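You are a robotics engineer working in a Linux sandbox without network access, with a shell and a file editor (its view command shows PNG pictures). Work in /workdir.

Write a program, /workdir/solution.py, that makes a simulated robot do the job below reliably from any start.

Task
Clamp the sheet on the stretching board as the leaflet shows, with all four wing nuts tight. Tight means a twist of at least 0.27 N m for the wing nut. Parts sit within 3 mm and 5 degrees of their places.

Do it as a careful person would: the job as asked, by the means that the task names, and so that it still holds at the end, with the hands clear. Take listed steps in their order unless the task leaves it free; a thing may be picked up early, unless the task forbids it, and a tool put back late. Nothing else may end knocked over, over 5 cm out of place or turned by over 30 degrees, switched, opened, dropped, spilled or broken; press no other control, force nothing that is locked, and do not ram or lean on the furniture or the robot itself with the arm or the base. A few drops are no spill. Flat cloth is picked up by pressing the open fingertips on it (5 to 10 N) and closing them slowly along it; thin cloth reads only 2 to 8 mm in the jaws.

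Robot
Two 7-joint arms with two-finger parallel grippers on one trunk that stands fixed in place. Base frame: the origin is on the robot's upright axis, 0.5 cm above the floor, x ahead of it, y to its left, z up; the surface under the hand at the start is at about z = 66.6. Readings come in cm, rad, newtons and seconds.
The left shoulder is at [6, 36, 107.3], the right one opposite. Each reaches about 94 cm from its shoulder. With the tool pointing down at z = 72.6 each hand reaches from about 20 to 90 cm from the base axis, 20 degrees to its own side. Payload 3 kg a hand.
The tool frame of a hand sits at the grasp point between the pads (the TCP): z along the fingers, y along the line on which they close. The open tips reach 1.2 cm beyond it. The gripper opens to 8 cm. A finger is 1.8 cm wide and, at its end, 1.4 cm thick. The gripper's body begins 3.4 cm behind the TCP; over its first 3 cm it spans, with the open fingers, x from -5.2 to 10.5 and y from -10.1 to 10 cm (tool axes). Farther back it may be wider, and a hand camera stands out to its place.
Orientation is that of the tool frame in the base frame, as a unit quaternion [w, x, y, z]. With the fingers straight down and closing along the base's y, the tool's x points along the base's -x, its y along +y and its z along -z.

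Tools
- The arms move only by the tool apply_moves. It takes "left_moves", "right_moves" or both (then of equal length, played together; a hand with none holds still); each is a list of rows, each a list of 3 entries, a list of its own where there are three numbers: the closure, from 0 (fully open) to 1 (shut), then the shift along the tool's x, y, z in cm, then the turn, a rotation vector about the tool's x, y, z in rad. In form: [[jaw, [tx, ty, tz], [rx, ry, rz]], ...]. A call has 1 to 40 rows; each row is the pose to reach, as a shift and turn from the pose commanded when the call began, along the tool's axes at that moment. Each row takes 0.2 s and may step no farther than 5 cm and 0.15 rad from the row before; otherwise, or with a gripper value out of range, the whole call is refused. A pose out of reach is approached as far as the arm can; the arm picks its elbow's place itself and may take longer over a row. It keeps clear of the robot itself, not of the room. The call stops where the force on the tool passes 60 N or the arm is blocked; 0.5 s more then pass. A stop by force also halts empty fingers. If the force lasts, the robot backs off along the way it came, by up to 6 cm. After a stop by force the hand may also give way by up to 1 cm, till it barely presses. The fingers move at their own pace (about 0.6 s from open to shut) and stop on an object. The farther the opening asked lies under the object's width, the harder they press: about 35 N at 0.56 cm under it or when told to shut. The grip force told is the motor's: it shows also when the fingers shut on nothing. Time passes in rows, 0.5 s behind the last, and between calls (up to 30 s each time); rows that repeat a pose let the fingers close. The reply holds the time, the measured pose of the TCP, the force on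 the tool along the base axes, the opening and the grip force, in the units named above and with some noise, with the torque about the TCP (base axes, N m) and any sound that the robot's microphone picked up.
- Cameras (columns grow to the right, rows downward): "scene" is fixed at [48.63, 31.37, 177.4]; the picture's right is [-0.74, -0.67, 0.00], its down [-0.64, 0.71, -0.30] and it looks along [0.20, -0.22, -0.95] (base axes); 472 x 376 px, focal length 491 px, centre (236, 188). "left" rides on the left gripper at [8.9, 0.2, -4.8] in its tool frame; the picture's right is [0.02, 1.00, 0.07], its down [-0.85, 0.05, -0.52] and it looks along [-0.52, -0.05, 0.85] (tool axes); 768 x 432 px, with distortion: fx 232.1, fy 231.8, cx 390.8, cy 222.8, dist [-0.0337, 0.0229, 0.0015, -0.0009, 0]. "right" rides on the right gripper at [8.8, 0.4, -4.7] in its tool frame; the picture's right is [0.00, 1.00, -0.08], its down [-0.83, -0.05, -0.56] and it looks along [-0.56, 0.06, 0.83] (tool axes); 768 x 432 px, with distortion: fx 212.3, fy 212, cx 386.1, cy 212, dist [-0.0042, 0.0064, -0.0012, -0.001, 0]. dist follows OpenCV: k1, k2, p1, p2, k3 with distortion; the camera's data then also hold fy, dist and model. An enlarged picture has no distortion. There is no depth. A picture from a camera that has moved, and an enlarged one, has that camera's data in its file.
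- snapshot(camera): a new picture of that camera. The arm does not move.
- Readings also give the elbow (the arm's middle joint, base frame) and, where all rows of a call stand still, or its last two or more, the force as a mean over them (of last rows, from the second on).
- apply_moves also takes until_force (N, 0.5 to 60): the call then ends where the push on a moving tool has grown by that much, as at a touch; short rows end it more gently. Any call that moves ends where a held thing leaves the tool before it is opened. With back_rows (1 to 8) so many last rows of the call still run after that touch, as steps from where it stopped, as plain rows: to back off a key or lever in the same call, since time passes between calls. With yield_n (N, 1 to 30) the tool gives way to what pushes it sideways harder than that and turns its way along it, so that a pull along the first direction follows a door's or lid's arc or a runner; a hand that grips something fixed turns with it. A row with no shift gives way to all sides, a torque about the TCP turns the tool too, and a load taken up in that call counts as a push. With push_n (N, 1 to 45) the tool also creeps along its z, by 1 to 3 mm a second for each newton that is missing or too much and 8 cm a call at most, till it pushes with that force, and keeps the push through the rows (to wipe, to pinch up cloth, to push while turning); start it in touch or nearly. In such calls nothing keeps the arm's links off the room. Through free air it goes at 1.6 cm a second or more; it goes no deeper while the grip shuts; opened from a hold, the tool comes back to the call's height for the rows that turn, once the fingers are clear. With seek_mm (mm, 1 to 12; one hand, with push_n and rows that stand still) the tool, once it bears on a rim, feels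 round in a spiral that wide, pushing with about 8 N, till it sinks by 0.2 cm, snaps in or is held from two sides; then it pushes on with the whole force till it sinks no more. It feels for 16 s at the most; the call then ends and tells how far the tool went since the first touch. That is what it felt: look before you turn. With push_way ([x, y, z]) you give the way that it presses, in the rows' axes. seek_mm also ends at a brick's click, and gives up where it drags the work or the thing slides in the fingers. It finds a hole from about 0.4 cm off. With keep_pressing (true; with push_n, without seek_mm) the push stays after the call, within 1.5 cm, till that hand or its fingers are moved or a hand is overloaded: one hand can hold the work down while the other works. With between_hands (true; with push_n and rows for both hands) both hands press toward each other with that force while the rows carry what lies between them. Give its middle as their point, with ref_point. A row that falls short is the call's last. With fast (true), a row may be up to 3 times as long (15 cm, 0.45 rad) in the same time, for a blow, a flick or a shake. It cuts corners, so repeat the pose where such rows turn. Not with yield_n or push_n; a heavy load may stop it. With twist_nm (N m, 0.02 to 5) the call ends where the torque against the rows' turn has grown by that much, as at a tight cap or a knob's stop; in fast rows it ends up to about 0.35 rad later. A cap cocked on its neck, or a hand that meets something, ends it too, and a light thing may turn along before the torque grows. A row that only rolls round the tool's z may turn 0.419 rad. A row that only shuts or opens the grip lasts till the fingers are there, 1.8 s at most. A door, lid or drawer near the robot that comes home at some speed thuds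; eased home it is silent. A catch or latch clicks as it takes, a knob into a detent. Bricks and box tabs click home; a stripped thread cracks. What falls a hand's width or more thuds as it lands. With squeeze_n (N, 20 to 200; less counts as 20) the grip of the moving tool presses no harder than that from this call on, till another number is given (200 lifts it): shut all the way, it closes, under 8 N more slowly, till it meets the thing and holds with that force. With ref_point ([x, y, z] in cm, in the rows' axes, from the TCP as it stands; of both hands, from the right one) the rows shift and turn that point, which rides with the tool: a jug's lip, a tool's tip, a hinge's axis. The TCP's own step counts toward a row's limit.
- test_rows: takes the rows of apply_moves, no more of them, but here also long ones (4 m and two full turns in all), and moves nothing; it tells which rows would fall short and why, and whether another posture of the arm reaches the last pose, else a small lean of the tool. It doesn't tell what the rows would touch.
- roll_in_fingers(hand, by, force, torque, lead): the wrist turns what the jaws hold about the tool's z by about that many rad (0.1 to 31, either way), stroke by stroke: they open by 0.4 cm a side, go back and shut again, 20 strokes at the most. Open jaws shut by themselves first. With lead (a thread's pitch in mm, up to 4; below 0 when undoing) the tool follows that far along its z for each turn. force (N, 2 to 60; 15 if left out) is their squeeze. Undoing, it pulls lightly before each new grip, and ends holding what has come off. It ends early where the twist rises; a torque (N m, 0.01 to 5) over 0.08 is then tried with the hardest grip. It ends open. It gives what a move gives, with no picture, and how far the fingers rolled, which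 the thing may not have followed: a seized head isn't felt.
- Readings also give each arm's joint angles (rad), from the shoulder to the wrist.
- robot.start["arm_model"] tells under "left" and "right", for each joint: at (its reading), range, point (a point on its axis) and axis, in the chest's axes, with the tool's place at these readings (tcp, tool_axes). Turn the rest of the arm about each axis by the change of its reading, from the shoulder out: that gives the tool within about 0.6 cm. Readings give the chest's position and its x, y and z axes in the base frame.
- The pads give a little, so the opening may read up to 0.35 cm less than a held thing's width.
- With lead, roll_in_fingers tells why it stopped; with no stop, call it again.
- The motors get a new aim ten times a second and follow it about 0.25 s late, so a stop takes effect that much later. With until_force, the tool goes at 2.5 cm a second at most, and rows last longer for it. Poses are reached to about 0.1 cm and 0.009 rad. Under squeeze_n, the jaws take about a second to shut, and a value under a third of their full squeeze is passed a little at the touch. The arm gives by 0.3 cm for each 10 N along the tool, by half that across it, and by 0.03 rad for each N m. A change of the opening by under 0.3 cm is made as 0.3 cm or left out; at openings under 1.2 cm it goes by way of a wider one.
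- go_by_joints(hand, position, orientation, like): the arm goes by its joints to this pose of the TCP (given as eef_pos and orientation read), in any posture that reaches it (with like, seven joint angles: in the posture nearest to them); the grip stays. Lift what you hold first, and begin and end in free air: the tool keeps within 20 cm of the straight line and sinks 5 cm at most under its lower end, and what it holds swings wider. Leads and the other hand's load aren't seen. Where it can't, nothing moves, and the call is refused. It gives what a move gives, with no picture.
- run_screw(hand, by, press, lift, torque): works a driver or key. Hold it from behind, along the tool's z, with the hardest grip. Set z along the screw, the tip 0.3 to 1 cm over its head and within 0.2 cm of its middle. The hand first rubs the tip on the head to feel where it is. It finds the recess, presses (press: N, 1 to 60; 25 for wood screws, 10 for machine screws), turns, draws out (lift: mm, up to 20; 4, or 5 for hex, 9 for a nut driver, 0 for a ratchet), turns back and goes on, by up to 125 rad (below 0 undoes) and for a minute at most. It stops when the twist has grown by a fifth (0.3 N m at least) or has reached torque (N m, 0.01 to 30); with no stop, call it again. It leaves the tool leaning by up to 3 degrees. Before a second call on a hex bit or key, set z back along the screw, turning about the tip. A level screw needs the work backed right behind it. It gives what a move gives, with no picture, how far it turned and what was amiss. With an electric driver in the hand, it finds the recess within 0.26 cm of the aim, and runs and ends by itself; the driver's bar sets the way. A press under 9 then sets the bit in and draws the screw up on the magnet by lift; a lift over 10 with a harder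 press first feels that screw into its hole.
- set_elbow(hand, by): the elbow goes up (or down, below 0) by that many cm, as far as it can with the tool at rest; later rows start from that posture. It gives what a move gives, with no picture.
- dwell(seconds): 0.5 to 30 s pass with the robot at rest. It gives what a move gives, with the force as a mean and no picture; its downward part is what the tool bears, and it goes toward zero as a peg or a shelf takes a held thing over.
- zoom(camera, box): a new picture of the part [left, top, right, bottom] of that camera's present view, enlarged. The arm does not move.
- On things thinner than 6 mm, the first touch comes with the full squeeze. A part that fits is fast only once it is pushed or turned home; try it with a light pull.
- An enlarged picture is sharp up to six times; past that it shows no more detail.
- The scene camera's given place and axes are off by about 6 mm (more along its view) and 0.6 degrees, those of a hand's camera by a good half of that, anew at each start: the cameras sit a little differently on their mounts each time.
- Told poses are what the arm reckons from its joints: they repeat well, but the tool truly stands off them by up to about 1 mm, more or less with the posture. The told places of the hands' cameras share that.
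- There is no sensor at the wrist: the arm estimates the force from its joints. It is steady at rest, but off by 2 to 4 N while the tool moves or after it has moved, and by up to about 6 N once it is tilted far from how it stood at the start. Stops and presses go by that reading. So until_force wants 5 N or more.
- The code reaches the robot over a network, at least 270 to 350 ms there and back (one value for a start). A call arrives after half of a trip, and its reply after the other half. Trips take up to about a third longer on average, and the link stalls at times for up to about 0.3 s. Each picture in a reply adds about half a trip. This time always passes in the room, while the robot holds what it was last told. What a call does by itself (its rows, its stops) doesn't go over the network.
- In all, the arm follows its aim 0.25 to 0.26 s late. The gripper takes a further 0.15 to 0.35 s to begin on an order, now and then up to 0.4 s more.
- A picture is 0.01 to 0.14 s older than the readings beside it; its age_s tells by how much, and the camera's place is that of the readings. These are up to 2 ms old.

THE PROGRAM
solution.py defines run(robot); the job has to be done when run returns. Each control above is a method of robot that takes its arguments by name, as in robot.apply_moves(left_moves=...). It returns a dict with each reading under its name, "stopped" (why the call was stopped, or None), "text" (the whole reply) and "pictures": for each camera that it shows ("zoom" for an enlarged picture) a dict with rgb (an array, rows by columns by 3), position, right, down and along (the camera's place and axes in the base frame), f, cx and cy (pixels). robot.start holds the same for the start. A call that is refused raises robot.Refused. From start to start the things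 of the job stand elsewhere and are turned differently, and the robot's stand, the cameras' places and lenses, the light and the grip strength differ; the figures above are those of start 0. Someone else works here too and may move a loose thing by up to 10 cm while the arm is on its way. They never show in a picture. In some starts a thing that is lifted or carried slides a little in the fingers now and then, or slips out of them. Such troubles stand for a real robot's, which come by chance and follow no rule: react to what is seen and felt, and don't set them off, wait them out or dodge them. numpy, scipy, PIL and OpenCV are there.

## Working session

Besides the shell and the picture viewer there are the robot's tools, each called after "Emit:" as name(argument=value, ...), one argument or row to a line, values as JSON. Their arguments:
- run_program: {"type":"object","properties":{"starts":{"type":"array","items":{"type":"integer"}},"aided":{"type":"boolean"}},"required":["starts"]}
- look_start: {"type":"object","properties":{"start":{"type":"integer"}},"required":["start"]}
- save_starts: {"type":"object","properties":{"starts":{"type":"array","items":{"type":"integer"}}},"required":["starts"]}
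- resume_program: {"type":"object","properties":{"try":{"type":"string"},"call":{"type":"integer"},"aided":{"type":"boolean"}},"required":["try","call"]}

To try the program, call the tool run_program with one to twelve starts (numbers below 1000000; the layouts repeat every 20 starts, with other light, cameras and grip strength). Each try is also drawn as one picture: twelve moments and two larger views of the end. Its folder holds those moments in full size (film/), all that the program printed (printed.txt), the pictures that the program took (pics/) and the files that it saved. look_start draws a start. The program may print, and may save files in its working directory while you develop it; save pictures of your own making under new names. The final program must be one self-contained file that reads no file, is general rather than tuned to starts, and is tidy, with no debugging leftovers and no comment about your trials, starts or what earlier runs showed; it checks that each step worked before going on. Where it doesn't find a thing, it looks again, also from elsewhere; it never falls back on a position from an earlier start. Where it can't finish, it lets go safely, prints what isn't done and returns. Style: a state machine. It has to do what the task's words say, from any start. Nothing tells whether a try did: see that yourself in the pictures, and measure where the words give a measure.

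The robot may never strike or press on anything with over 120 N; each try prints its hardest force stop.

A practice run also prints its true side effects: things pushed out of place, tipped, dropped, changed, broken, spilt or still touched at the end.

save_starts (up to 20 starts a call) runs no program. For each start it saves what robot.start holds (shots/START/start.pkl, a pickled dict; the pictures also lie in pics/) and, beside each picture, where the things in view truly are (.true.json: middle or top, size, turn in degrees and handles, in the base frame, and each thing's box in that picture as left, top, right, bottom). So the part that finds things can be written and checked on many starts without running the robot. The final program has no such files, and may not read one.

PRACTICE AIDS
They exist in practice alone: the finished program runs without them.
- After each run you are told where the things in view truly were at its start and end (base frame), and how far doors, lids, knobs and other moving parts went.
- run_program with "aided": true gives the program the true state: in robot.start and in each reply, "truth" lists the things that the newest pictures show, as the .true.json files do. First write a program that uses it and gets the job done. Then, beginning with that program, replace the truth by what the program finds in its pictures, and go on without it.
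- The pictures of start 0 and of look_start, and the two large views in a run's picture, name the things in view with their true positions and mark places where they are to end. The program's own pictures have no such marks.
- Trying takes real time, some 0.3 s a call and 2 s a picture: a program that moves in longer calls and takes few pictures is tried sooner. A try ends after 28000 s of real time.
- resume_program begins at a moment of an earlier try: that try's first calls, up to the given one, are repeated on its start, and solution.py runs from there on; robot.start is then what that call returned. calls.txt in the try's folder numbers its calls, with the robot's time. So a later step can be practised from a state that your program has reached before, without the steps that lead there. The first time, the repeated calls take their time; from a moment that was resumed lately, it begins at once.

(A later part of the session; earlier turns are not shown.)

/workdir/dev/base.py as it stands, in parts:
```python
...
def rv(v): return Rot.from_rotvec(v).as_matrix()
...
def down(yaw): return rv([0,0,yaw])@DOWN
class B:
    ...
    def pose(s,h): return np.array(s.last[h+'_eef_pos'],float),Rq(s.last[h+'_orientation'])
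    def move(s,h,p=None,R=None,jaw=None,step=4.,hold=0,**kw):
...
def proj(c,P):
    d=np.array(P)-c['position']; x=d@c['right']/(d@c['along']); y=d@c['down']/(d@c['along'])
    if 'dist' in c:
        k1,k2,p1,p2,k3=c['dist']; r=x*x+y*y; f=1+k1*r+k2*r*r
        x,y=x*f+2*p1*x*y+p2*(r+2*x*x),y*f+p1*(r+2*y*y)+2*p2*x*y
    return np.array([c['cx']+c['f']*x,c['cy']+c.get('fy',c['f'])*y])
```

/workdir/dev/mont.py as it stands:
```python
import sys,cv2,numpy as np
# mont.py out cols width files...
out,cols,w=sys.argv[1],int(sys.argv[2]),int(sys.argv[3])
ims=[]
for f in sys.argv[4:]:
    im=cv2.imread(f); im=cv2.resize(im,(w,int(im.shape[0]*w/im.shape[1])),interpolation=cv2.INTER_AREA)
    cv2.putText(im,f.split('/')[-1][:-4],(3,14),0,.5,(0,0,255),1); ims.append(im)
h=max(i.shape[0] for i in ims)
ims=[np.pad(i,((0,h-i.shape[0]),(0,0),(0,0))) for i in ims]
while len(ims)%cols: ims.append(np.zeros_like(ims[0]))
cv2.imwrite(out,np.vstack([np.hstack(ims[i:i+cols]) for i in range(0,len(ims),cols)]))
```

View /workdir/tmp/o.png

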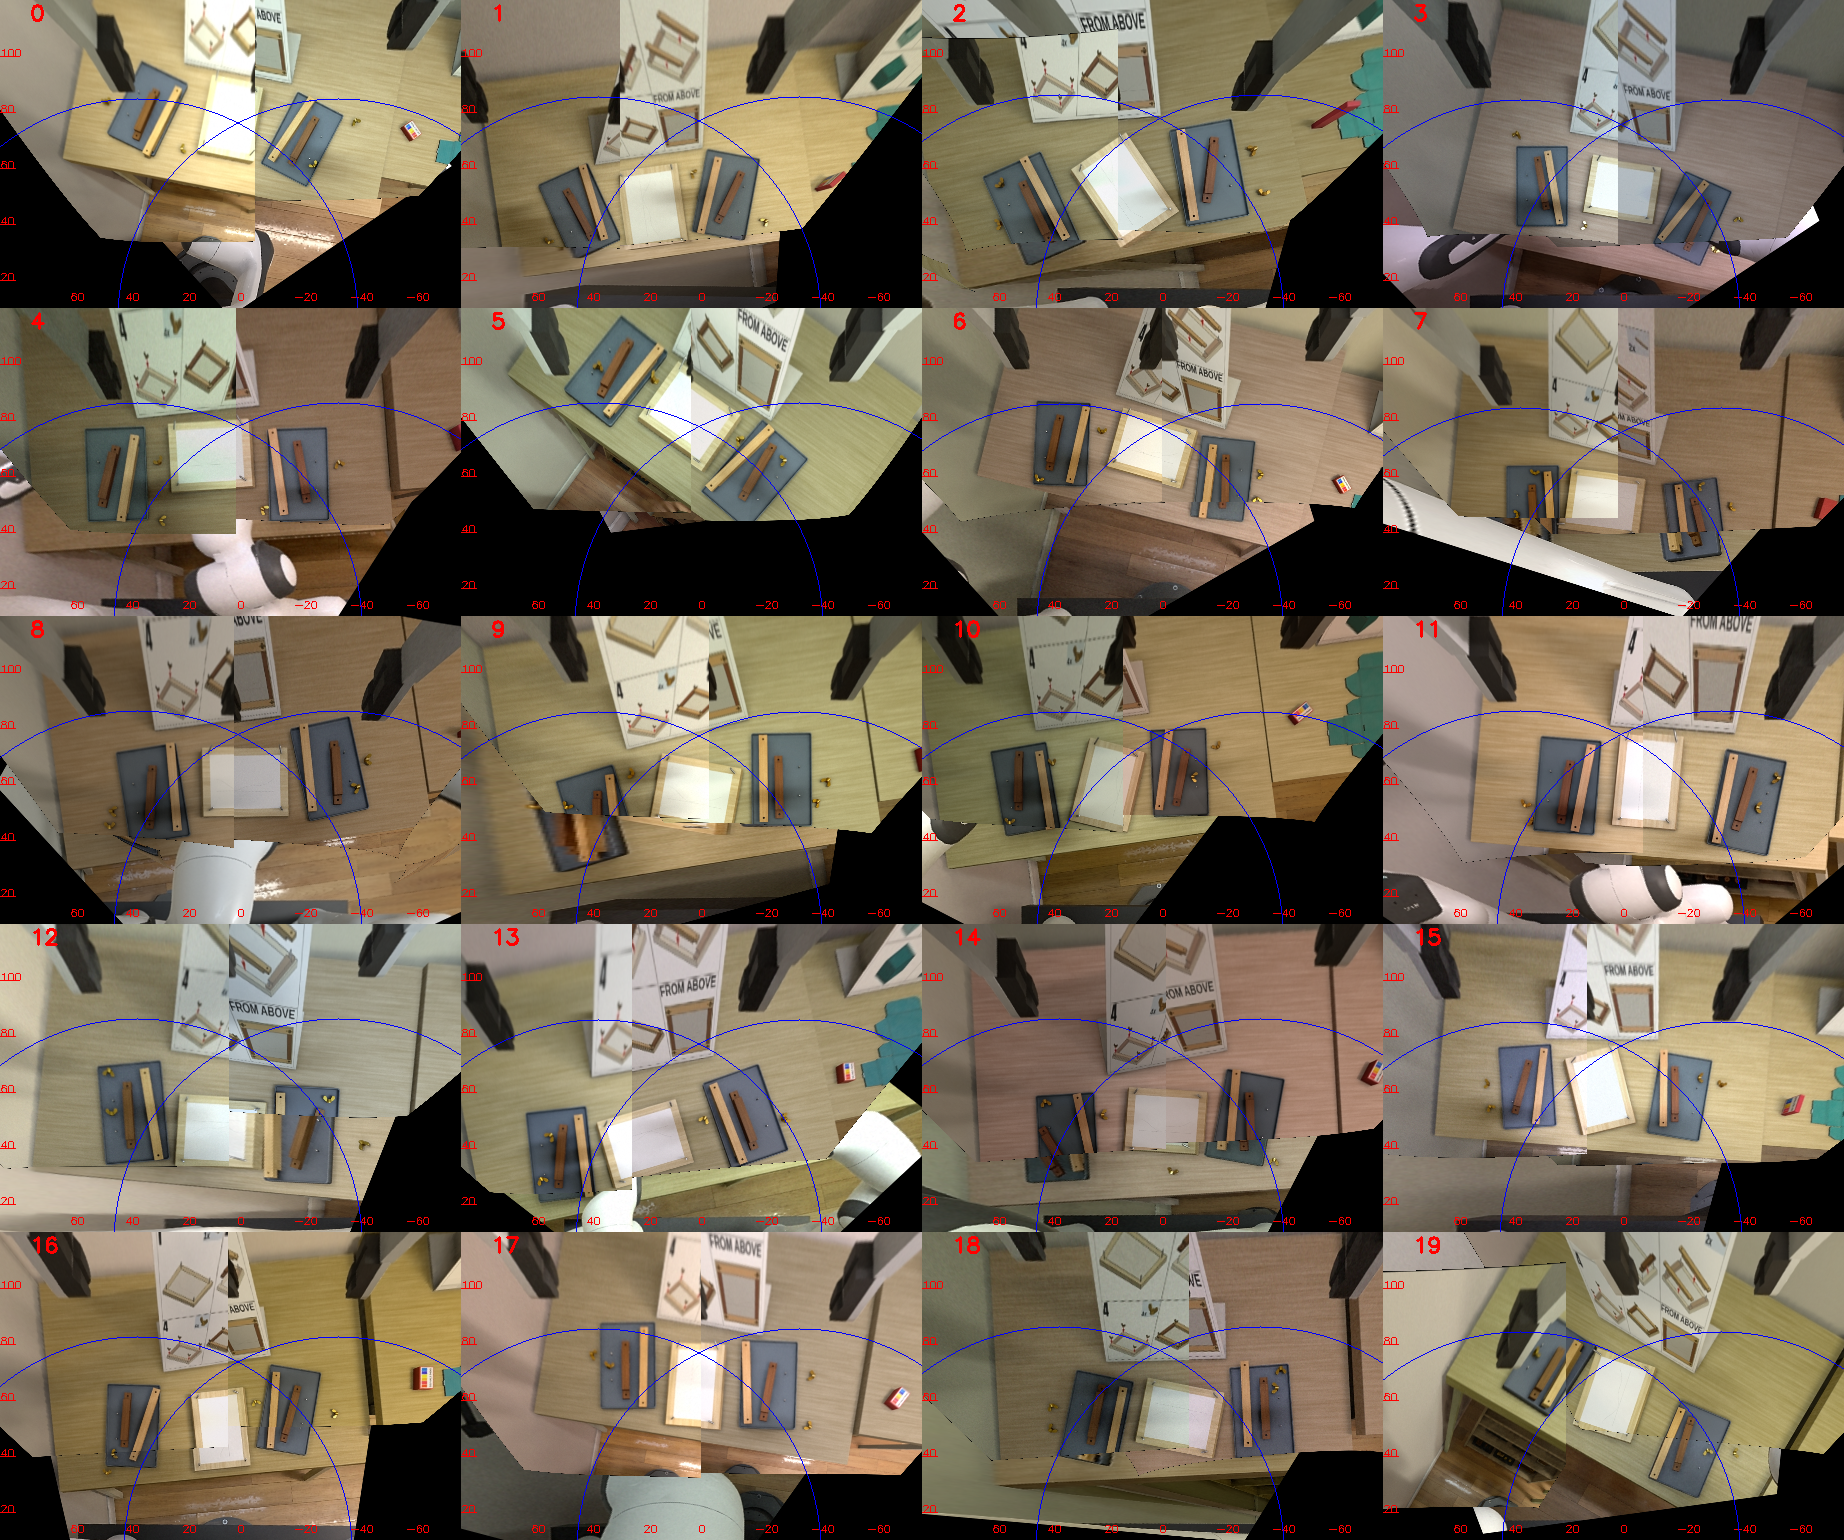

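```bash
cd /workdir; cat dev/base.py > solution.py; cat >> solution.py <<'EOF'
def run(robot):
    b=B(robot)
    def zo(h,P,half):
        c=robot.snapshot(camera=h)['pictures'][h] if h!='scene' else robot.start['pictures']['scene']; u=proj(c,P)
        robot.zoom(camera=h,box=[int(u[0]-half),int(u[1]-half),int(u[0]+half),int(u[1]+half)])
    def show(tag,h):
        r=b.last; print(tag,r[h+'_eef_pos'],round(r[h+'_eef_pos'][2]-zt,2),r[h+'_force'],r[h+'_moment'],r[h+'_joint angles'],r['stopped'])
    zt=64.5
    zo('scene',np.array(robot.start['right_eef_pos'])+[0,0,5],70)
    h='right'
    P=np.array([66,-38,zt+10])
    b.move(h,P,down(0))
    for a in (0,-20,-26,45,55,65,75):
        R=down(-np.pi/2)@rv([0,np.radians(a),0])
        b.move(h,P,R,hold=1); show('above %d'%a,h)
        if a==55: print(b.last['text'])
        b.move(h,P-[0,0,10.5],step=.3,until_force=7); show('touch %d'%a,h)
        if a==0: print(b.last['text'])
        b.last=robot.dwell(seconds=.5); show('  rest',h)
        if a in (-26,45,65,75): zo('scene',P-[0,0,4],70)
        b.move(h,P)
    print(robot.test_rows(right_moves=[[0,[0,0,-3],[0,0,0]],[0,[0,0,-3],[0,0,3]],[0,[0,80,-3],[0,0,3]]]))
EOF
```

```text
(no output)
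```

Emit:
run_program(
  starts=[7],
)

```text
start 7: the program crashed; ended at 0 s after 1 calls; force stops 0; side effects: none; picture: runs/006_start7/film.png
truly, at the start (base frame, cm): stretching board middle [50.7, 5.9, 66.4], turned 83.0 degrees; short clamp bar middle [47.2, 31.6, 65.7], turned -177.0 degrees; long clamp bar middle [48.2, 25.7, 65.7], turned 4.0 degrees; short clamp bar middle [43.1, -27.8, 65.7], turned -167.0 degrees; long clamp bar middle [44.0, -21.8, 65.7], turned -173.0 degrees; wing nut middle [61.2, 31.1, 65.7], turned 81.0 degrees; wing nut middle [46.3, 37.4, 65.7], turned -169.0 degrees; wing nut middle [56.6, -28.1, 65.7], turned -26.0 degrees; wing nut middle [49.3, -38.9, 65.2], turned 26.0 degrees; clamp bar tray middle [49.3, 31.8, 65.1], turned -90.0 degrees; stretcher leaflet middle [78.0, 4.7, 76.1], turned -105.0 degrees; wing nut tray middle [44.2, -26.1, 65.1], turned -83.0 degrees
truly, at the end (base frame, cm): stretching board middle [50.7, 5.9, 66.4], turned 83.0 degrees; short clamp bar middle [47.2, 31.6, 65.7], turned -177.0 degrees; long clamp bar middle [48.2, 25.7, 65.7], turned 4.0 degrees; short clamp bar middle [43.1, -27.8, 65.7], turned -167.0 degrees; long clamp bar middle [44.0, -21.8, 65.7], turned -173.0 degrees; wing nut middle [61.2, 31.1, 65.7], turned 81.0 degrees; wing nut middle [46.3, 37.4, 65.7], turned -169.0 degrees; wing nut middle [56.6, -28.1, 65.7], turned -26.0 degrees; wing nut middle [49.3, -38.9, 65.2], turned 26.0 degrees; clamp bar tray middle [49.3, 31.8, 65.1], turned -90.0 degrees; stretcher leaflet middle [78.0, 4.7, 76.1], turned -105.0 degrees; wing nut tray middle [44.2, -26.1, 65.1], turned -83.0 degrees
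Traceback (most recent call last):
  File "solution.py", line 38, in run
    zo('scene',np.array(robot.start['right_eef_pos'])+[0,0,5],70)
    ~~^^^^^^^^^^^^^^^^^^^^^^^^^^^^^^^^^^^^^^^^^^^^^^^^^^^^^^^^^^^
  File "solution.py", line 34, in zo
    robot.zoom(camera=h,box=[int(u[0]-half),int(u[1]-half),int(u[0]+half),int(u[1]+half)])
    ~~~~~~~~~~^^^^^^^^^^^^^^^^^^^^^^^^^^^^^^^^^^^^^^^^^^^^^^^^^^^^^^^^^^^^^^^^^^^^^^^^^^^^
Refused: -37 is not a number from 0 to 376
```

```bash
cd /workdir; d=$(ls -d runs/*|tail -1); cat $d/printed.txt | grep -v '^left\|^chest'; python3 dev/mont.py tmp/m.png 3 472 $d/pics/*zoom*.png
```

```text
Traceback (most recent call last):
  File "solution.py", line 38, in run
    zo('scene',np.array(robot.start['right_eef_pos'])+[0,0,5],70)
    ~~^^^^^^^^^^^^^^^^^^^^^^^^^^^^^^^^^^^^^^^^^^^^^^^^^^^^^^^^^^^
  File "solution.py", line 34, in zo
    robot.zoom(camera=h,box=[int(u[0]-half),int(u[1]-half),int(u[0]+half),int(u[1]+half)])
    ~~~~~~~~~~^^^^^^^^^^^^^^^^^^^^^^^^^^^^^^^^^^^^^^^^^^^^^^^^^^^^^^^^^^^^^^^^^^^^^^^^^^^^
Refused: -37 is not a number from 0 to 376[ WARN:0@0.005] global loadsave.cpp:275 findDecoder imread_('runs/006_start7/pics/*zoom*.png'): can't open/read file: check file path/integrity
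Traceback (most recent call last):
  File "/workdir/dev/mont.py", line 6, in <module>
    im=cv2.imread(f); im=cv2.resize(im,(w,int(im.shape[0]*w/im.shape[1])),interpolation=cv2.INTER_AREA)
                                              ^^^^^^^^
AttributeError: 'NoneType' object has no attribute 'shape'
```

View /workdir/tmp/m.png

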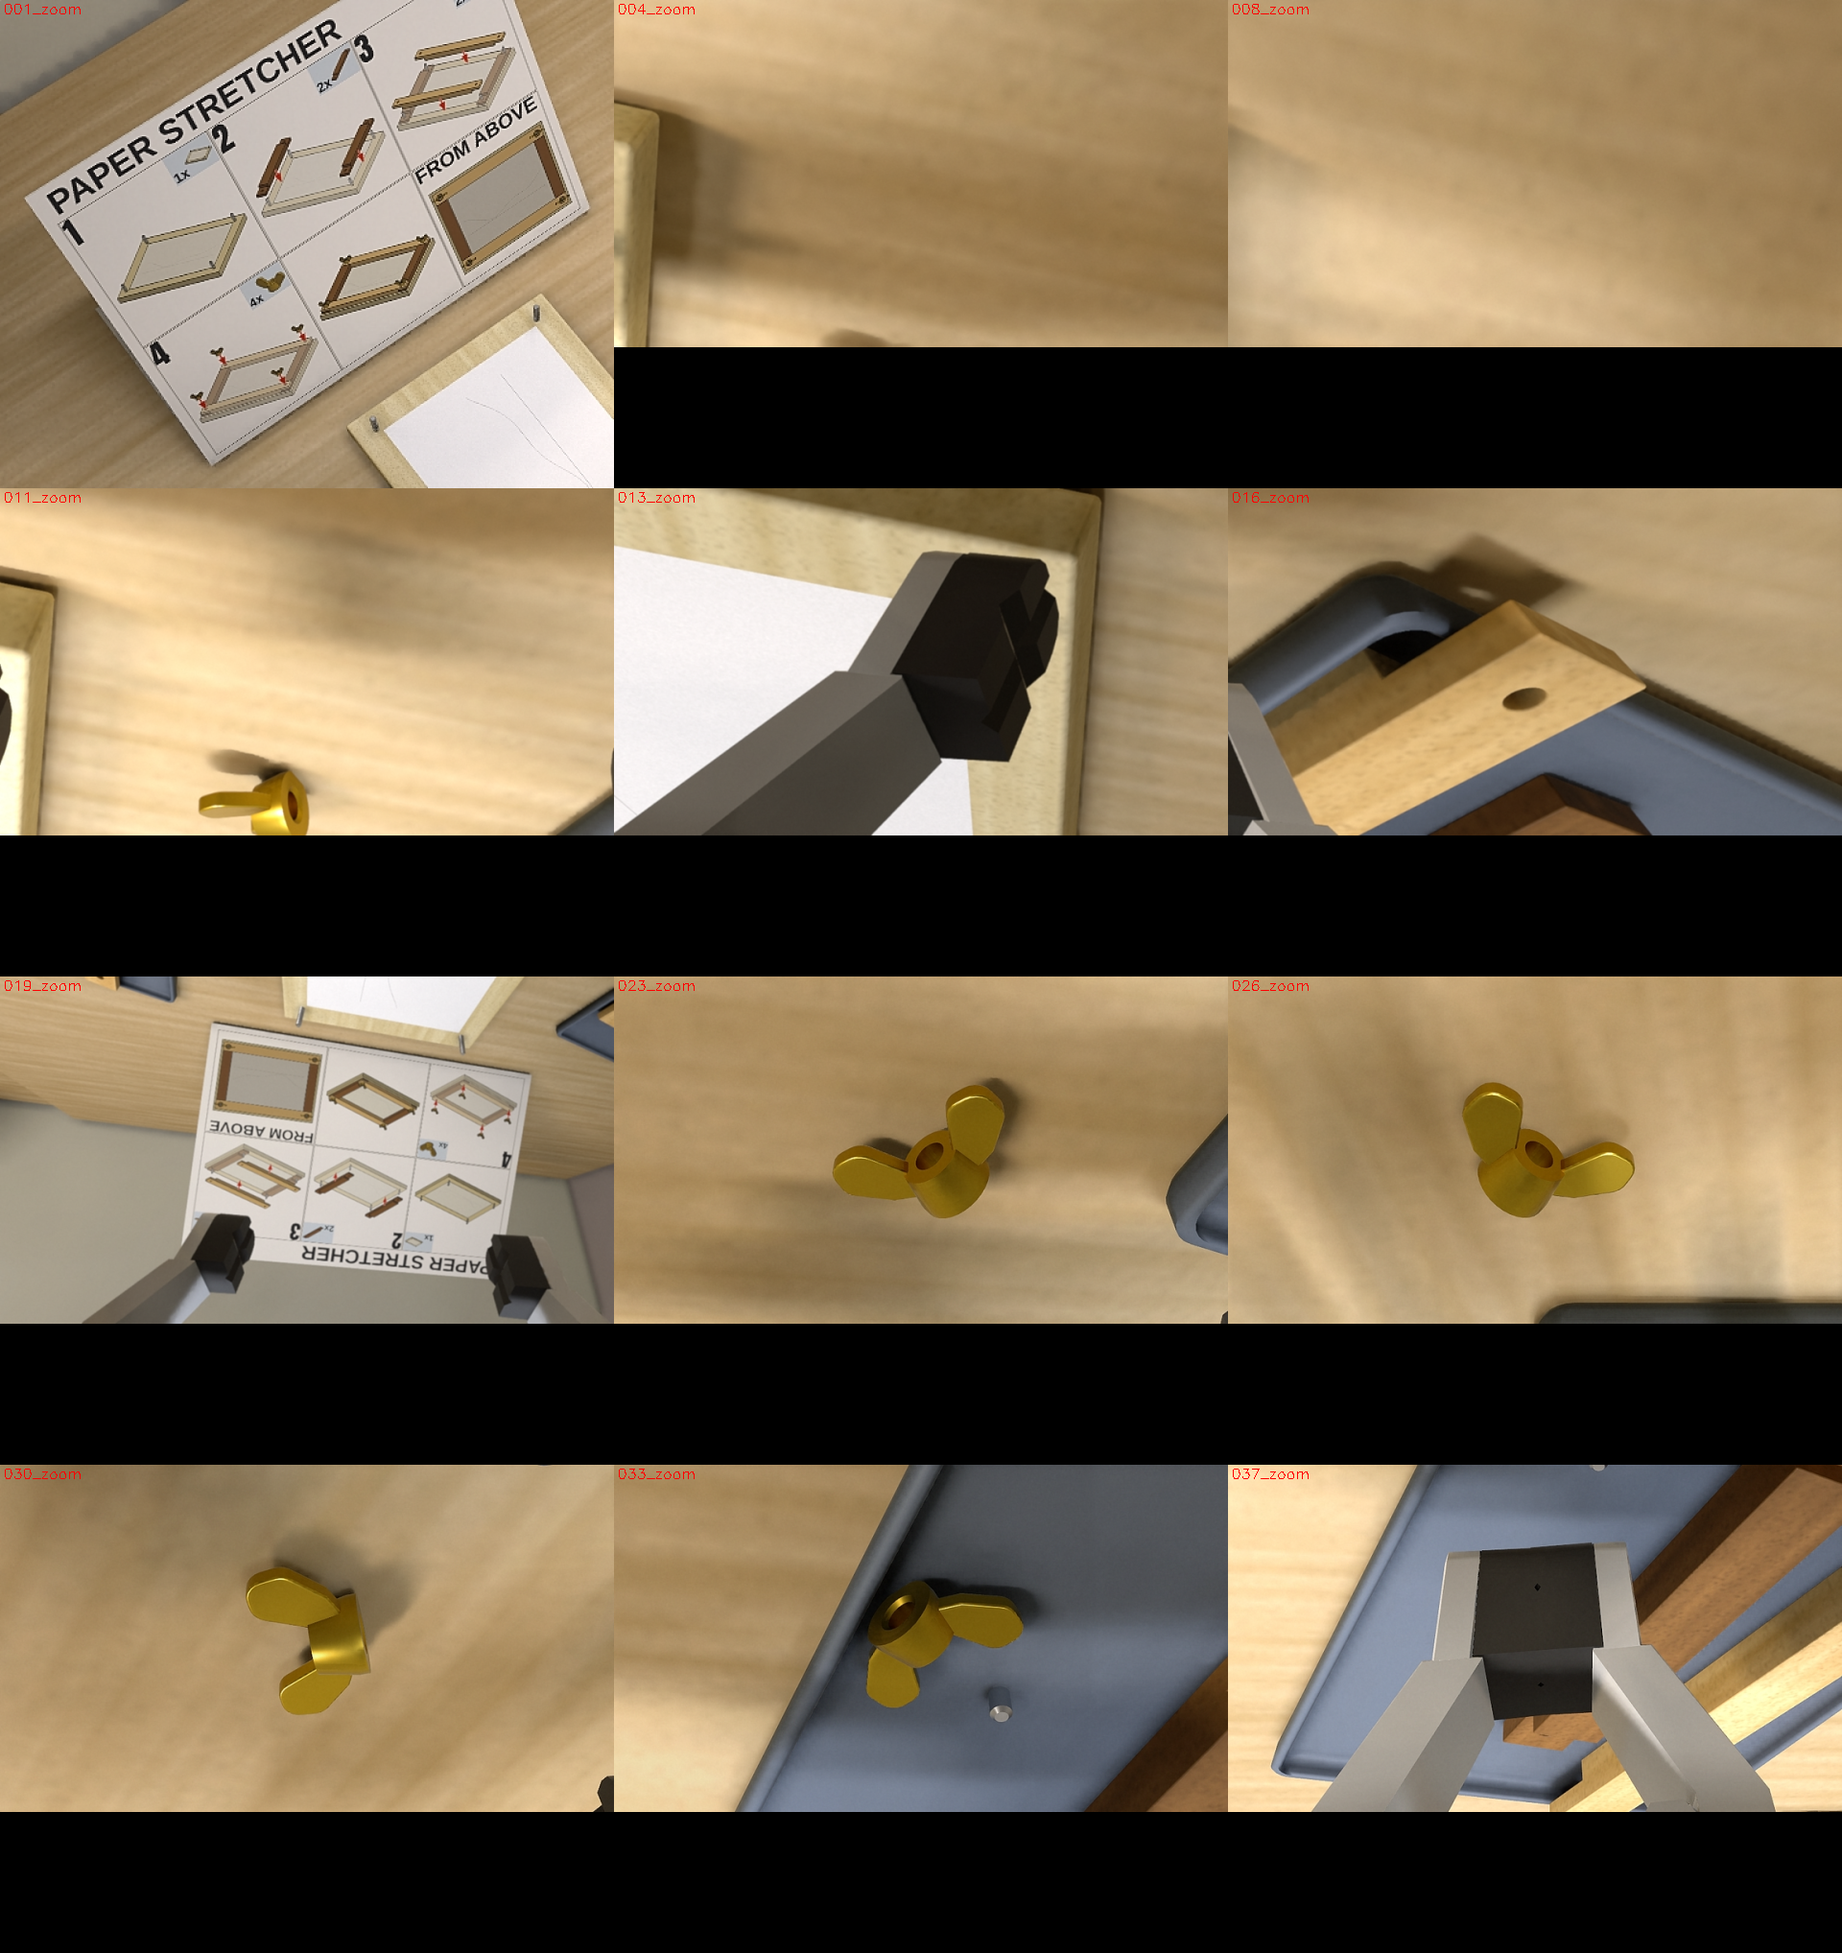

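```bash
cd /workdir; python3 - <<'EOF'
s=open('solution.py').read()
s=s.replace("box=[int(u[0]-half),int(u[1]-half),int(u[0]+half),int(u[1]+half)]","box=[int(np.clip(v,0,m)) for v,m in zip((u[0]-half,u[1]-half,u[0]+half,u[1]+half),c['rgb'].shape[1::-1]*2)]").replace("[66,-38,","[68,-30,")
open('solution.py','w').write(s)
EOF
```

```text
(no output)
```

Emit:
run_program(
  starts=[7],
  aided=true,
)

```text
start 7: the program ran to its end; ended at 84 s after 35 calls; force stops 0; side effects: none; picture: runs/007_start7/film.png
truly, at the start (base frame, cm): stretching board middle [50.7, 5.9, 66.4], turned 83.0 degrees; short clamp bar middle [47.2, 31.6, 65.7], turned -177.0 degrees; long clamp bar middle [48.2, 25.7, 65.7], turned 4.0 degrees; short clamp bar middle [43.1, -27.8, 65.7], turned -167.0 degrees; long clamp bar middle [44.0, -21.8, 65.7], turned -173.0 degrees; wing nut middle [61.2, 31.1, 65.7], turned 81.0 degrees; wing nut middle [46.3, 37.4, 65.7], turned -169.0 degrees; wing nut middle [56.6, -28.1, 65.7], turned -26.0 degrees; wing nut middle [49.3, -38.9, 65.2], turned 26.0 degrees; clamp bar tray middle [49.3, 31.8, 65.1], turned -90.0 degrees; stretcher leaflet middle [78.0, 4.7, 76.1], turned -105.0 degrees; wing nut tray middle [44.2, -26.1, 65.1], turned -83.0 degrees
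truly, at the end (base frame, cm): stretching board middle [50.7, 5.9, 66.4], turned 83.0 degrees; short clamp bar middle [47.2, 31.6, 65.7], turned -177.0 degrees; long clamp bar middle [48.2, 25.7, 65.7], turned 4.0 degrees; short clamp bar middle [43.1, -27.8, 65.7], turned -167.0 degrees; long clamp bar middle [44.0, -21.8, 65.7], turned -173.0 degrees; wing nut middle [61.2, 31.1, 65.7], turned 81.0 degrees; wing nut middle [46.3, 37.4, 65.7], turned -169.0 degrees; wing nut middle [56.6, -28.1, 65.7], turned -26.0 degrees; wing nut middle [49.3, -38.9, 65.2], turned 26.0 degrees; wing nut tray middle [44.2, -26.1, 65.1], turned -83.0 degrees; clamp bar tray middle [49.3, 31.8, 65.1], turned -90.0 degrees; stretcher leaflet middle [78.0, 4.7, 76.1], turned -105.0 degrees
 0.309, 1.421, 0.99, 1.262, 0.581] stopped in row 22 (right hand): the force on the tool changed by as much as was asked; the commanded pose now lies on the row's line, as far along as the tool got
  rest [67.96, -30.01, 68.37] 3.87 [-2.0, -1.7, 1.6] [-0.3, -0.34, 0.03] [-0.445, 1.253, 0.309, 1.419, 0.99, 1.264, 0.581] None
{'stopped': None, 'text': 'right hand would fall short: row 2, 3 (row 2: joint 7 at its end (1 is at the shoulder); short by 0.0 cm and 1.431 rad; no clear posture reaches the last pose from here)', 'right hand would fall short': 'row 2, 3 (row 2: joint 7 at its end (1 is at the shoulder); short by 0.0 cm and 1.431 rad; no clear posture reaches the last pose from here)', 'truth': [{'name': 'stretching board', 'centre': [50.7, 5.9, 66.4], 'size': [27.3, 20.6, 3.8], 'yaw': 83.0, 'tilt': 0, 'foot_top_z': [64.5, 68.3]}, {'name': 'short clamp bar', 'centre': [47.2, 31.6, 65.7], 'size': [19.3, 2.5, 1.3], 'yaw': -177.0, 'tilt': 0, 'foot_top_z': [65.0, 66.3]}, {'name': 'long clamp bar',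 'centre': [48.2, 25.7, 65.7], 'size': [26.1, 2.5, 1.3], 'yaw': 4.0, 'tilt': 0, 'foot_top_z': [65.0, 66.3]}, {'name': 'short clamp bar', 'centre': [43.1, -27.8, 65.7], 'size': [19.3, 2.5, 1.3], 'yaw': -167.0, 'tilt': 0, 'foot_top_z': [65.0, 66.3]}, {'name': 'long clamp bar', 'centre': [44.0, -21.8, 65.7], 'size': [26.1, 2.5, 1.3], 'yaw': -173.0, 'tilt': 0, 'foot_top_z': [65.0, 66.3]}, {'name': 'wing nut', 'centre': [61.2, 31.1, 65.7], 'size': [3.4, 1.3, 1.6], 'yaw': 81.0, 'tilt': 90, 'foot_top_z': [65.0, 66.4]}, {'name': 'wing nut', 'centre': [46.3, 37.4, 65.7], 'size': [3.4, 1.3, 1.6], 'yaw': -169.0, 'tilt': 90, 'foot_top_z': [65.0, 66.4]}, {'name': 'wing nut', 'centre': [56.6, -28.1, 65.7], 'size': [3.4, 1.3, 1.6], 'yaw': -26.0, 'tilt': 90, 'foot_top_z': [65.0, 66.4]}, {'name': 'wing nut', 'centre': [49.3, -38.9, 65.2], 'size': [3.4, 1.3, 1.6], 'yaw': 26.0, 'tilt': 90, 'foot_top_z': [64.5, 65.9]}, {'name': 'wing nut tray', 'centre': [44.2, -26.1, 65.1], 'size': [18.8, 29.1, 1.1], 'yaw': -83.0, 'tilt': 0, 'foot_top_z': [64.5, 65.6]}, {'name': 'clamp bar tray', 'centre': [49.3, 31.8, 65.1], 'size': [18.8, 29.1, 1.1], 'yaw': -90.0, 'tilt': 0, 'foot_top_z': [64.5, 65.6]}, {'name': 'stretcher leaflet', 'centre': [78.0, 4.7, 76.1], 'size': [39.8, 18.2, 23.2], 'yaw': -105.0, 'tilt': 0, 'foot_top_z': [64.5, 87.8]}, {'name': 'sample pan tin', 'centre': [48.3, -69.6, 66.4], 'size': [7.1, 4.4, 1.6], 'yaw': -18.0, 'tilt': 180, 'foot_top_z': [65.6, 67.1]}], 'pictures': {}}
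```

```bash
cd /workdir; d=$(ls -d runs/*|tail -1); cat $d/printed.txt | grep -v '^left\|^chest'; python3 dev/mont.py tmp/m.png 3 472 $d/pics/*zoom*.png
```

```text
above 0 [68.0, -30.01, 74.5] 10.0 [-1.4, 0.9, 0.6] [0.0, -0.15, 0.16] [0.386, 0.784, -0.284, 1.866, 0.394, 0.55, 1.414] None
touch 0 [68.03, -29.98, 65.76] 1.26 [0.2, 2.3, 2.0] [-0.25, 0.05, 0.1] [0.333, 0.993, -0.22, 1.747, 0.436, 0.452, 1.388] stopped in row 31 (right hand): the force on the tool changed by as much as was asked; the commanded pose now lies on the row's line, as far along as the tool got
clock: 13.3
right_eef_pos: [68.03, -29.98, 65.76]
right_orientation: [-0.001, 0.708, 0.706, 0.0]
right_force: [0.2, 2.3, 2.0]
right_moment: [-0.25, 0.05, 0.1]
right_gripper_width: 8.01
right_grasp_force: 0.0
right_joint angles: [0.333, 0.993, -0.22, 1.747, 0.436, 0.452, 1.388]
right_elbow: [35.81, -27.61, 117.82]
right joints allow a turn about the tool's z of: [0.873, -5.934]
stopped in row 31 (right hand): the force on the tool changed by as much as was asked; the commanded pose now lies on the row's line, as far along as the tool got
  rest [68.03, -29.97, 65.76] 1.26 [0.2, 2.3, 2.2] [-0.25, 0.05, 0.09] [0.333, 0.993, -0.22, 1.745, 0.436, 0.454, 1.388] None
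above -20 [67.97, -29.98, 74.53] 10.03 [-1.6, -0.2, 0.7] [0.06, -0.14, 0.19] [0.696, 0.895, -0.559, 1.831, 0.162, 0.611, 1.731] None
touch -20 [67.95, -29.99, 65.99] 1.49 [-2.2, 0.4, 3.0] [0.12, -0.27, 0.3] [0.632, 1.091, -0.485, 1.712, 0.202, 0.531, 1.751] stopped in row 31 (right hand): the force on the tool changed by as much as was asked; the commanded pose now lies on the row's line, as far along as the tool got
  rest [67.96, -30.0, 65.99] 1.49 [-2.2, 0.5, 3.0] [0.11, -0.26, 0.29] [0.632, 1.091, -0.487, 1.712, 0.202, 0.531, 1.751] None
above -26 [67.98, -29.97, 74.5] 10.0 [-0.6, 2.1, -0.5] [-0.09, -0.02, 0.17] [0.773, 0.948, -0.627, 1.801, 0.113, 0.661, 1.813] None
touch -26 [68.05, -29.98, 66.02] 1.52 [-1.6, 1.3, 2.1] [0.1, -0.27, 0.39] [0.707, 1.14, -0.555, 1.679, 0.152, 0.59, 1.845] stopped in row 31 (right hand): the force on the tool changed by as much as was asked; the commanded pose now lies on the row's line, as far along as the tool got
  rest [68.05, -29.99, 66.02] 1.52 [-1.6, 1.3, 2.2] [0.11, -0.27, 0.39] [0.707, 1.14, -0.555, 1.679, 0.152, 0.59, 1.845] None
above 45 [67.97, -30.06, 74.48] 9.98 [-1.7, -0.5, 0.7] [-0.06, -0.18, 0.26] [-0.236, 0.853, 0.19, 1.752, 0.89, 0.871, 0.757] None
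touch 45 [67.97, -30.07, 66.01] 1.51 [-2.6, -2.8, 3.7] [-0.03, -0.26, 0.15] [-0.229, 1.066, 0.192, 1.611, 0.895, 0.82, 0.696] stopped in row 30 (right hand): the force on the tool changed by as much as was asked; the commanded pose now lies on the row's line, as far along as the tool got
  rest [67.97, -30.07, 66.01] 1.51 [-2.3, -2.6, 3.1] [-0.02, -0.29, 0.14] [-0.229, 1.066, 0.192, 1.613, 0.895, 0.82, 0.695] None
above 55 [68.02, -29.97, 74.58] 10.08 [-2.3, -1.3, -1.0] [0.15, -0.18, 0.08] [-0.326, 0.918, 0.243, 1.696, 0.948, 1.0, 0.689] None
clock: 53.6
right_eef_pos: [68.02, -29.97, 74.58]
right_orientation: [-0.327, 0.627, 0.627, 0.327]
right_force: [-2.3, -1.3, -1.0]
right_moment: [0.15, -0.18, 0.08]
right_gripper_width: 8.01
right_grasp_force: 0.0
right_joint angles: [-0.326, 0.918, 0.243, 1.696, 0.948, 1.0, 0.689]
right_elbow: [34.99, -43.71, 120.1]
right joints allow a turn about the tool's z of: [1.396, -5.236]
touch 55 [68.02, -29.96, 66.2] 1.7 [-3.4, -0.9, 2.2] [-0.28, -0.14, 0.19] [-0.309, 1.129, 0.234, 1.546, 0.941, 0.965, 0.635] stopped in row 29 (right hand): the force on the tool changed by as much as was asked; the commanded pose now lies on the row's line, as far along as the tool got
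  rest [68.02, -29.96, 66.2] 1.7 [-3.4, -0.9, 2.2] [-0.28, -0.15, 0.2] [-0.311, 1.131, 0.234, 1.545, 0.941, 0.965, 0.635] None
above 65 [68.03, -30.01, 74.51] 10.01 [-2.0, -1.4, 1.2] [-0.26, -0.11, 0.03] [-0.403, 1.0, 0.284, 1.627, 0.979, 1.136, 0.641] None
touch 65 [68.05, -30.01, 67.32] 2.82 [-1.9, -2.4, 1.0] [0.11, -0.1, 0.06] [-0.38, 1.185, 0.271, 1.485, 0.965, 1.117, 0.602] stopped in row 26 (right hand): the force on the tool changed by as much as was asked; the commanded pose now lies on the row's line, as far along as the tool got
  rest [68.05, -30.01, 67.33] 2.83 [-1.9, -2.6, 1.0] [0.12, -0.1, 0.07] [-0.38, 1.185, 0.271, 1.484, 0.965, 1.119, 0.602] None
above 75 [67.91, -30.0, 74.5] 10.0 [-1.4, -1.9, 0.3] [-0.25, -0.23, 0.14] [-0.469, 1.091, 0.326, 1.559, 1.011, 1.267, 0.606] None
touch 75 [67.96, -30.01, 68.36] 3.86 [-2.0, -1.6, 1.7] [-0.3, -0.34, 0.03] [-0.445, 1.253, 0.309, 1.421, 0.99, 1.262, 0.581] stopped in row 22 (right hand): the force on the tool changed by as much as was asked; the commanded pose now lies on the row's line, as far along as the tool got
  rest [67.96, -30.01, 68.37] 3.87 [-2.0, -1.7, 1.6] [-0.3, -0.34, 0.03] [-0.445, 1.253, 0.309, 1.419, 0.99, 1.264, 0.581] None
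{'stopped': None, 'text': 'right hand would fall short: row 2, 3 (row 2: joint 7 at its end (1 is at the shoulder); short by 0.0 cm and 1.431 rad; no clear posture reaches the last pose from here)', 'right hand would fall short': 'row 2, 3 (row 2: joint 7 at its end (1 is at the shoulder); short by 0.0 cm and 1.431 rad; no clear posture reaches the last pose from here)', 'truth': [{'name': 'stretching board', 'centre': [50.7, 5.9, 66.4], 'size': [27.3, 20.6, 3.8], 'yaw': 83.0, 'tilt': 0, 'foot_top_z': [64.5, 68.3]}, {'name': 'short clamp bar', 'centre': [47.2, 31.6, 65.7], 'size': [19.3, 2.5, 1.3], 'yaw': -177.0, 'tilt': 0, 'foot_top_z': [65.0, 66.3]}, {'name': 'long clamp bar', 'centre': [48.2, 25.7, 65.7], 'size': [26.1, 2.5, 1.3], 'yaw': 4.0, 'tilt': 0, 'foot_top_z': [65.0, 66.3]}, {'name': 'short clamp bar', 'centre': [43.1, -27.8, 65.7], 'size': [19.3, 2.5, 1.3], 'yaw': -167.0, 'tilt': 0, 'foot_top_z': [65.0, 66.3]}, {'name': 'long clamp bar', 'centre': [44.0, -21.8, 65.7], 'size': [26.1, 2.5, 1.3], 'yaw': -173.0, 'tilt': 0, 'foot_top_z': [65.0, 66.3]}, {'name': 'wing nut', 'centre': [61.2, 31.1, 65.7], 'size': [3.4, 1.3, 1.6], 'yaw': 81.0, 'tilt': 90, 'foot_top_z': [65.0, 66.4]}, {'name': 'wing nut', 'centre': [46.3, 37.4, 65.7], 'size': [3.4, 1.3, 1.6], 'yaw': -169.0, 'tilt': 90, 'foot_top_z': [65.0, 66.4]}, {'name': 'wing nut', 'centre': [56.6, -28.1, 65.7], 'size': [3.4, 1.3, 1.6], 'yaw': -26.0, 'tilt': 90, 'foot_top_z': [65.0, 66.4]}, {'name': 'wing nut', 'centre': [49.3, -38.9, 65.2], 'size': [3.4, 1.3, 1.6], 'yaw': 26.0, 'tilt': 90, 'foot_top_z': [64.5, 65.9]}, {'name': 'wing nut tray', 'centre': [44.2, -26.1, 65.1], 'size': [18.8, 29.1, 1.1], 'yaw': -83.0, 'tilt': 0, 'foot_top_z': [64.5, 65.6]}, {'name': 'clamp bar tray', 'centre': [49.3, 31.8, 65.1], 'size':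 [18.8, 29.1, 1.1], 'yaw': -90.0, 'tilt': 0, 'foot_top_z': [64.5, 65.6]}, {'name': 'stretcher leaflet', 'centre': [78.0, 4.7, 76.1], 'size': [39.8, 18.2, 23.2], 'yaw': -105.0, 'tilt': 0, 'foot_top_z': [64.5, 87.8]}, {'name': 'sample pan tin', 'centre': [48.3, -69.6, 66.4], 'size': [7.1, 4.4, 1.6], 'yaw': -18.0, 'tilt': 180, 'foot_top_z': [65.6, 67.1]}], 'pictures': {}}
```

View /workdir/tmp/m.png

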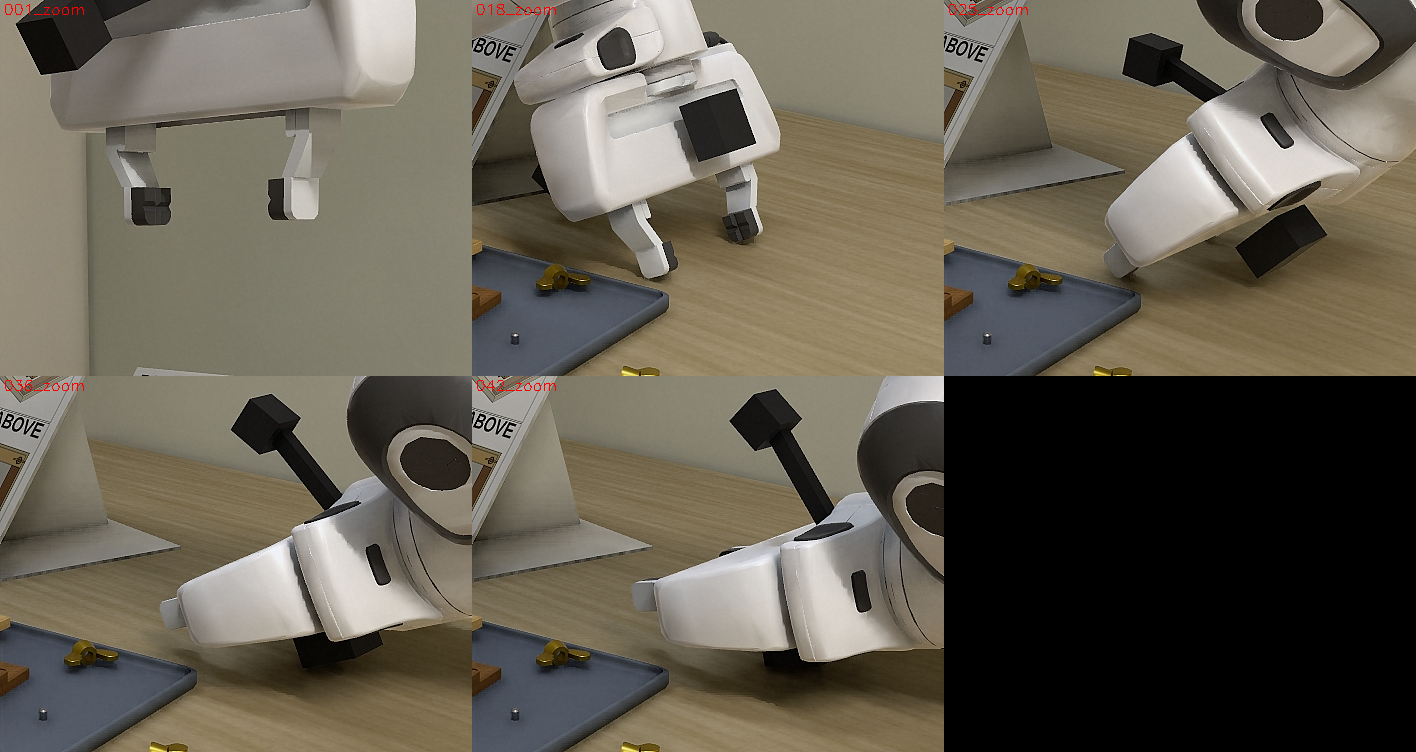

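```bash
cd /workdir; cat >> dev/base.py <<'EOF'
def helpers(robot,b):
    mount={}
    for h in ('left','right'):
        c=robot.start['pictures'].get(h) or robot.snapshot(camera=h)['pictures'][h]; p,R=b.pose(h)
        mount[h]=(c,R.T@(c['position']-p),[R.T@c[k] for k in ('right','down','along')])
    sc=robot.start['pictures'].get('scene') or robot.snapshot(camera='scene')['pictures']['scene']
    def zo(h,P,half):
        if h=='scene': c=sc
        else:
            c,t,ax=mount[h]; p,R=b.pose(h); c=dict(c,position=p+R@t,right=R@ax[0],down=R@ax[1],along=R@ax[2])
        u=proj(c,P)
        return robot.zoom(camera=h,box=[int(np.clip(v,0,m)) for v,m in zip((u[0]-half,u[1]-half,u[0]+half,u[1]+half),c['rgb'].shape[1::-1]*2)])
    def show(tag,h):
        r=b.last; print(tag,r['clock'],r[h+'_eef_pos'],r[h+'_force'],r[h+'_moment'],r[h+'_gripper_width'],r[h+'_grasp_force'],r[h+'_joint angles'][6],(r['stopped'] or '')[:90],[l for l in r['text'].split('\n') if not l.startswith(('left','right','chest','clock','stopped'))])
    return zo,show
def near(r,name,P):
    return min([t for t in r['truth'] if t['name']==name],key=lambda t:np.linalg.norm(np.array(t['centre'])-P))
EOF
cat dev/base.py > solution.py; cat >> solution.py <<'EOF'
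def run(robot):
    b=B(robot); zo,show=helpers(robot,b)
    h='right'; zt=64.5
    b.move('left',[40,45,92])
    def tilt(yaw,a): return down(yaw)@rv([0,np.radians(a),0])
    def pick(P,a,off):
        t=near(robot.snapshot(camera=h),'wing nut',P)
        for i in range(2):
            c=np.array(t['centre']); ax=np.radians(t['yaw']-90); d=np.array([np.cos(ax),np.sin(ax),0])
            yaw=(ax+np.pi+2)%(2*np.pi)-2
            R=tilt(yaw,a); tip=c+d*.45
            hh=1.2*np.cos(np.radians(a))+.9*abs(np.sin(np.radians(a)))+.1
            p=tip-R[:,2]*(hh-.67)/np.cos(np.radians(a))+d*off
            b.move(h,p+[0,0,4],R,jaw=.35)
            t=near(zo(h,c,50),'wing nut',c); print(t)
        b.move(h,p,step=1,hold=1); show('down',h)
        b.move(h,jaw=1,hold=4,squeeze_n=25); show('shut',h)
        print(near(zo(h,c,60),'wing nut',c))
        b.move(h,p+[0,0,7]); show('up',h)
        print(near(zo(h,c+[0,0,7],60),'wing nut',c+[0,0,7]))
    def stand(Q,a):
        b.move(h,Q+[0,0,6],down(0))
        b.move(h,Q+[0,0,4],tilt(-1.4,a))
        print(near(zo(h,Q+[0,0,3],60),'wing nut',Q))
        b.move(h,Q+[0,0,1],step=.15,until_force=6); show('touch',h)
        print(near(zo('scene',Q+[0,0,1],35),'wing nut',Q))
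        b.move(h,jaw=.35,hold=2)
        b.move(h,Q+[0,0,6])
        b.move(h,Q+[0,0,6],down(0))
        t=near(zo(h,Q+[0,0,1],60),'wing nut',Q); print('STOOD',t); return t
    pick([49.3,-38.9,65.2],-24,0)
    stand(np.array([48,6,zt+1.4]),52)
    pick([56.6,-28.1,65.7],0,0.2)
    stand(np.array([52,1.5,zt+1.4]),56)
    C=np.array([50.7,5.9,zt+1.4]); a=np.radians(83); u=np.array([np.cos(a),np.sin(a),0]); v=np.array([-u[1],u[0],0])
    S=C-u*11.8+v*8.4+[0,0,2.4]
    for yaw in (-1,0,1):
        b.move(h,S+[0,0,3.5],down(yaw+.4),jaw=0,hold=1); zo(h,S-[0,0,1],40)
    H=np.array([44.0,-21.8,66.3])+11.8*np.array([np.cos(np.radians(7)),np.sin(np.radians(7)),0])
    for yaw in (-1,0,1):
        b.move(h,H+[0,0,4],down(yaw),jaw=0,hold=1); zo(h,H,40)
    H=np.array([43.1,-27.8,65.7])+8.4*np.array([np.cos(np.radians(13)),np.sin(np.radians(13)),0])
    for yaw in (-1,1):
        b.move(h,H+[0,0,4],down(yaw),jaw=0,hold=1); zo(h,H,40)
EOF
```

```text
(no output)
```

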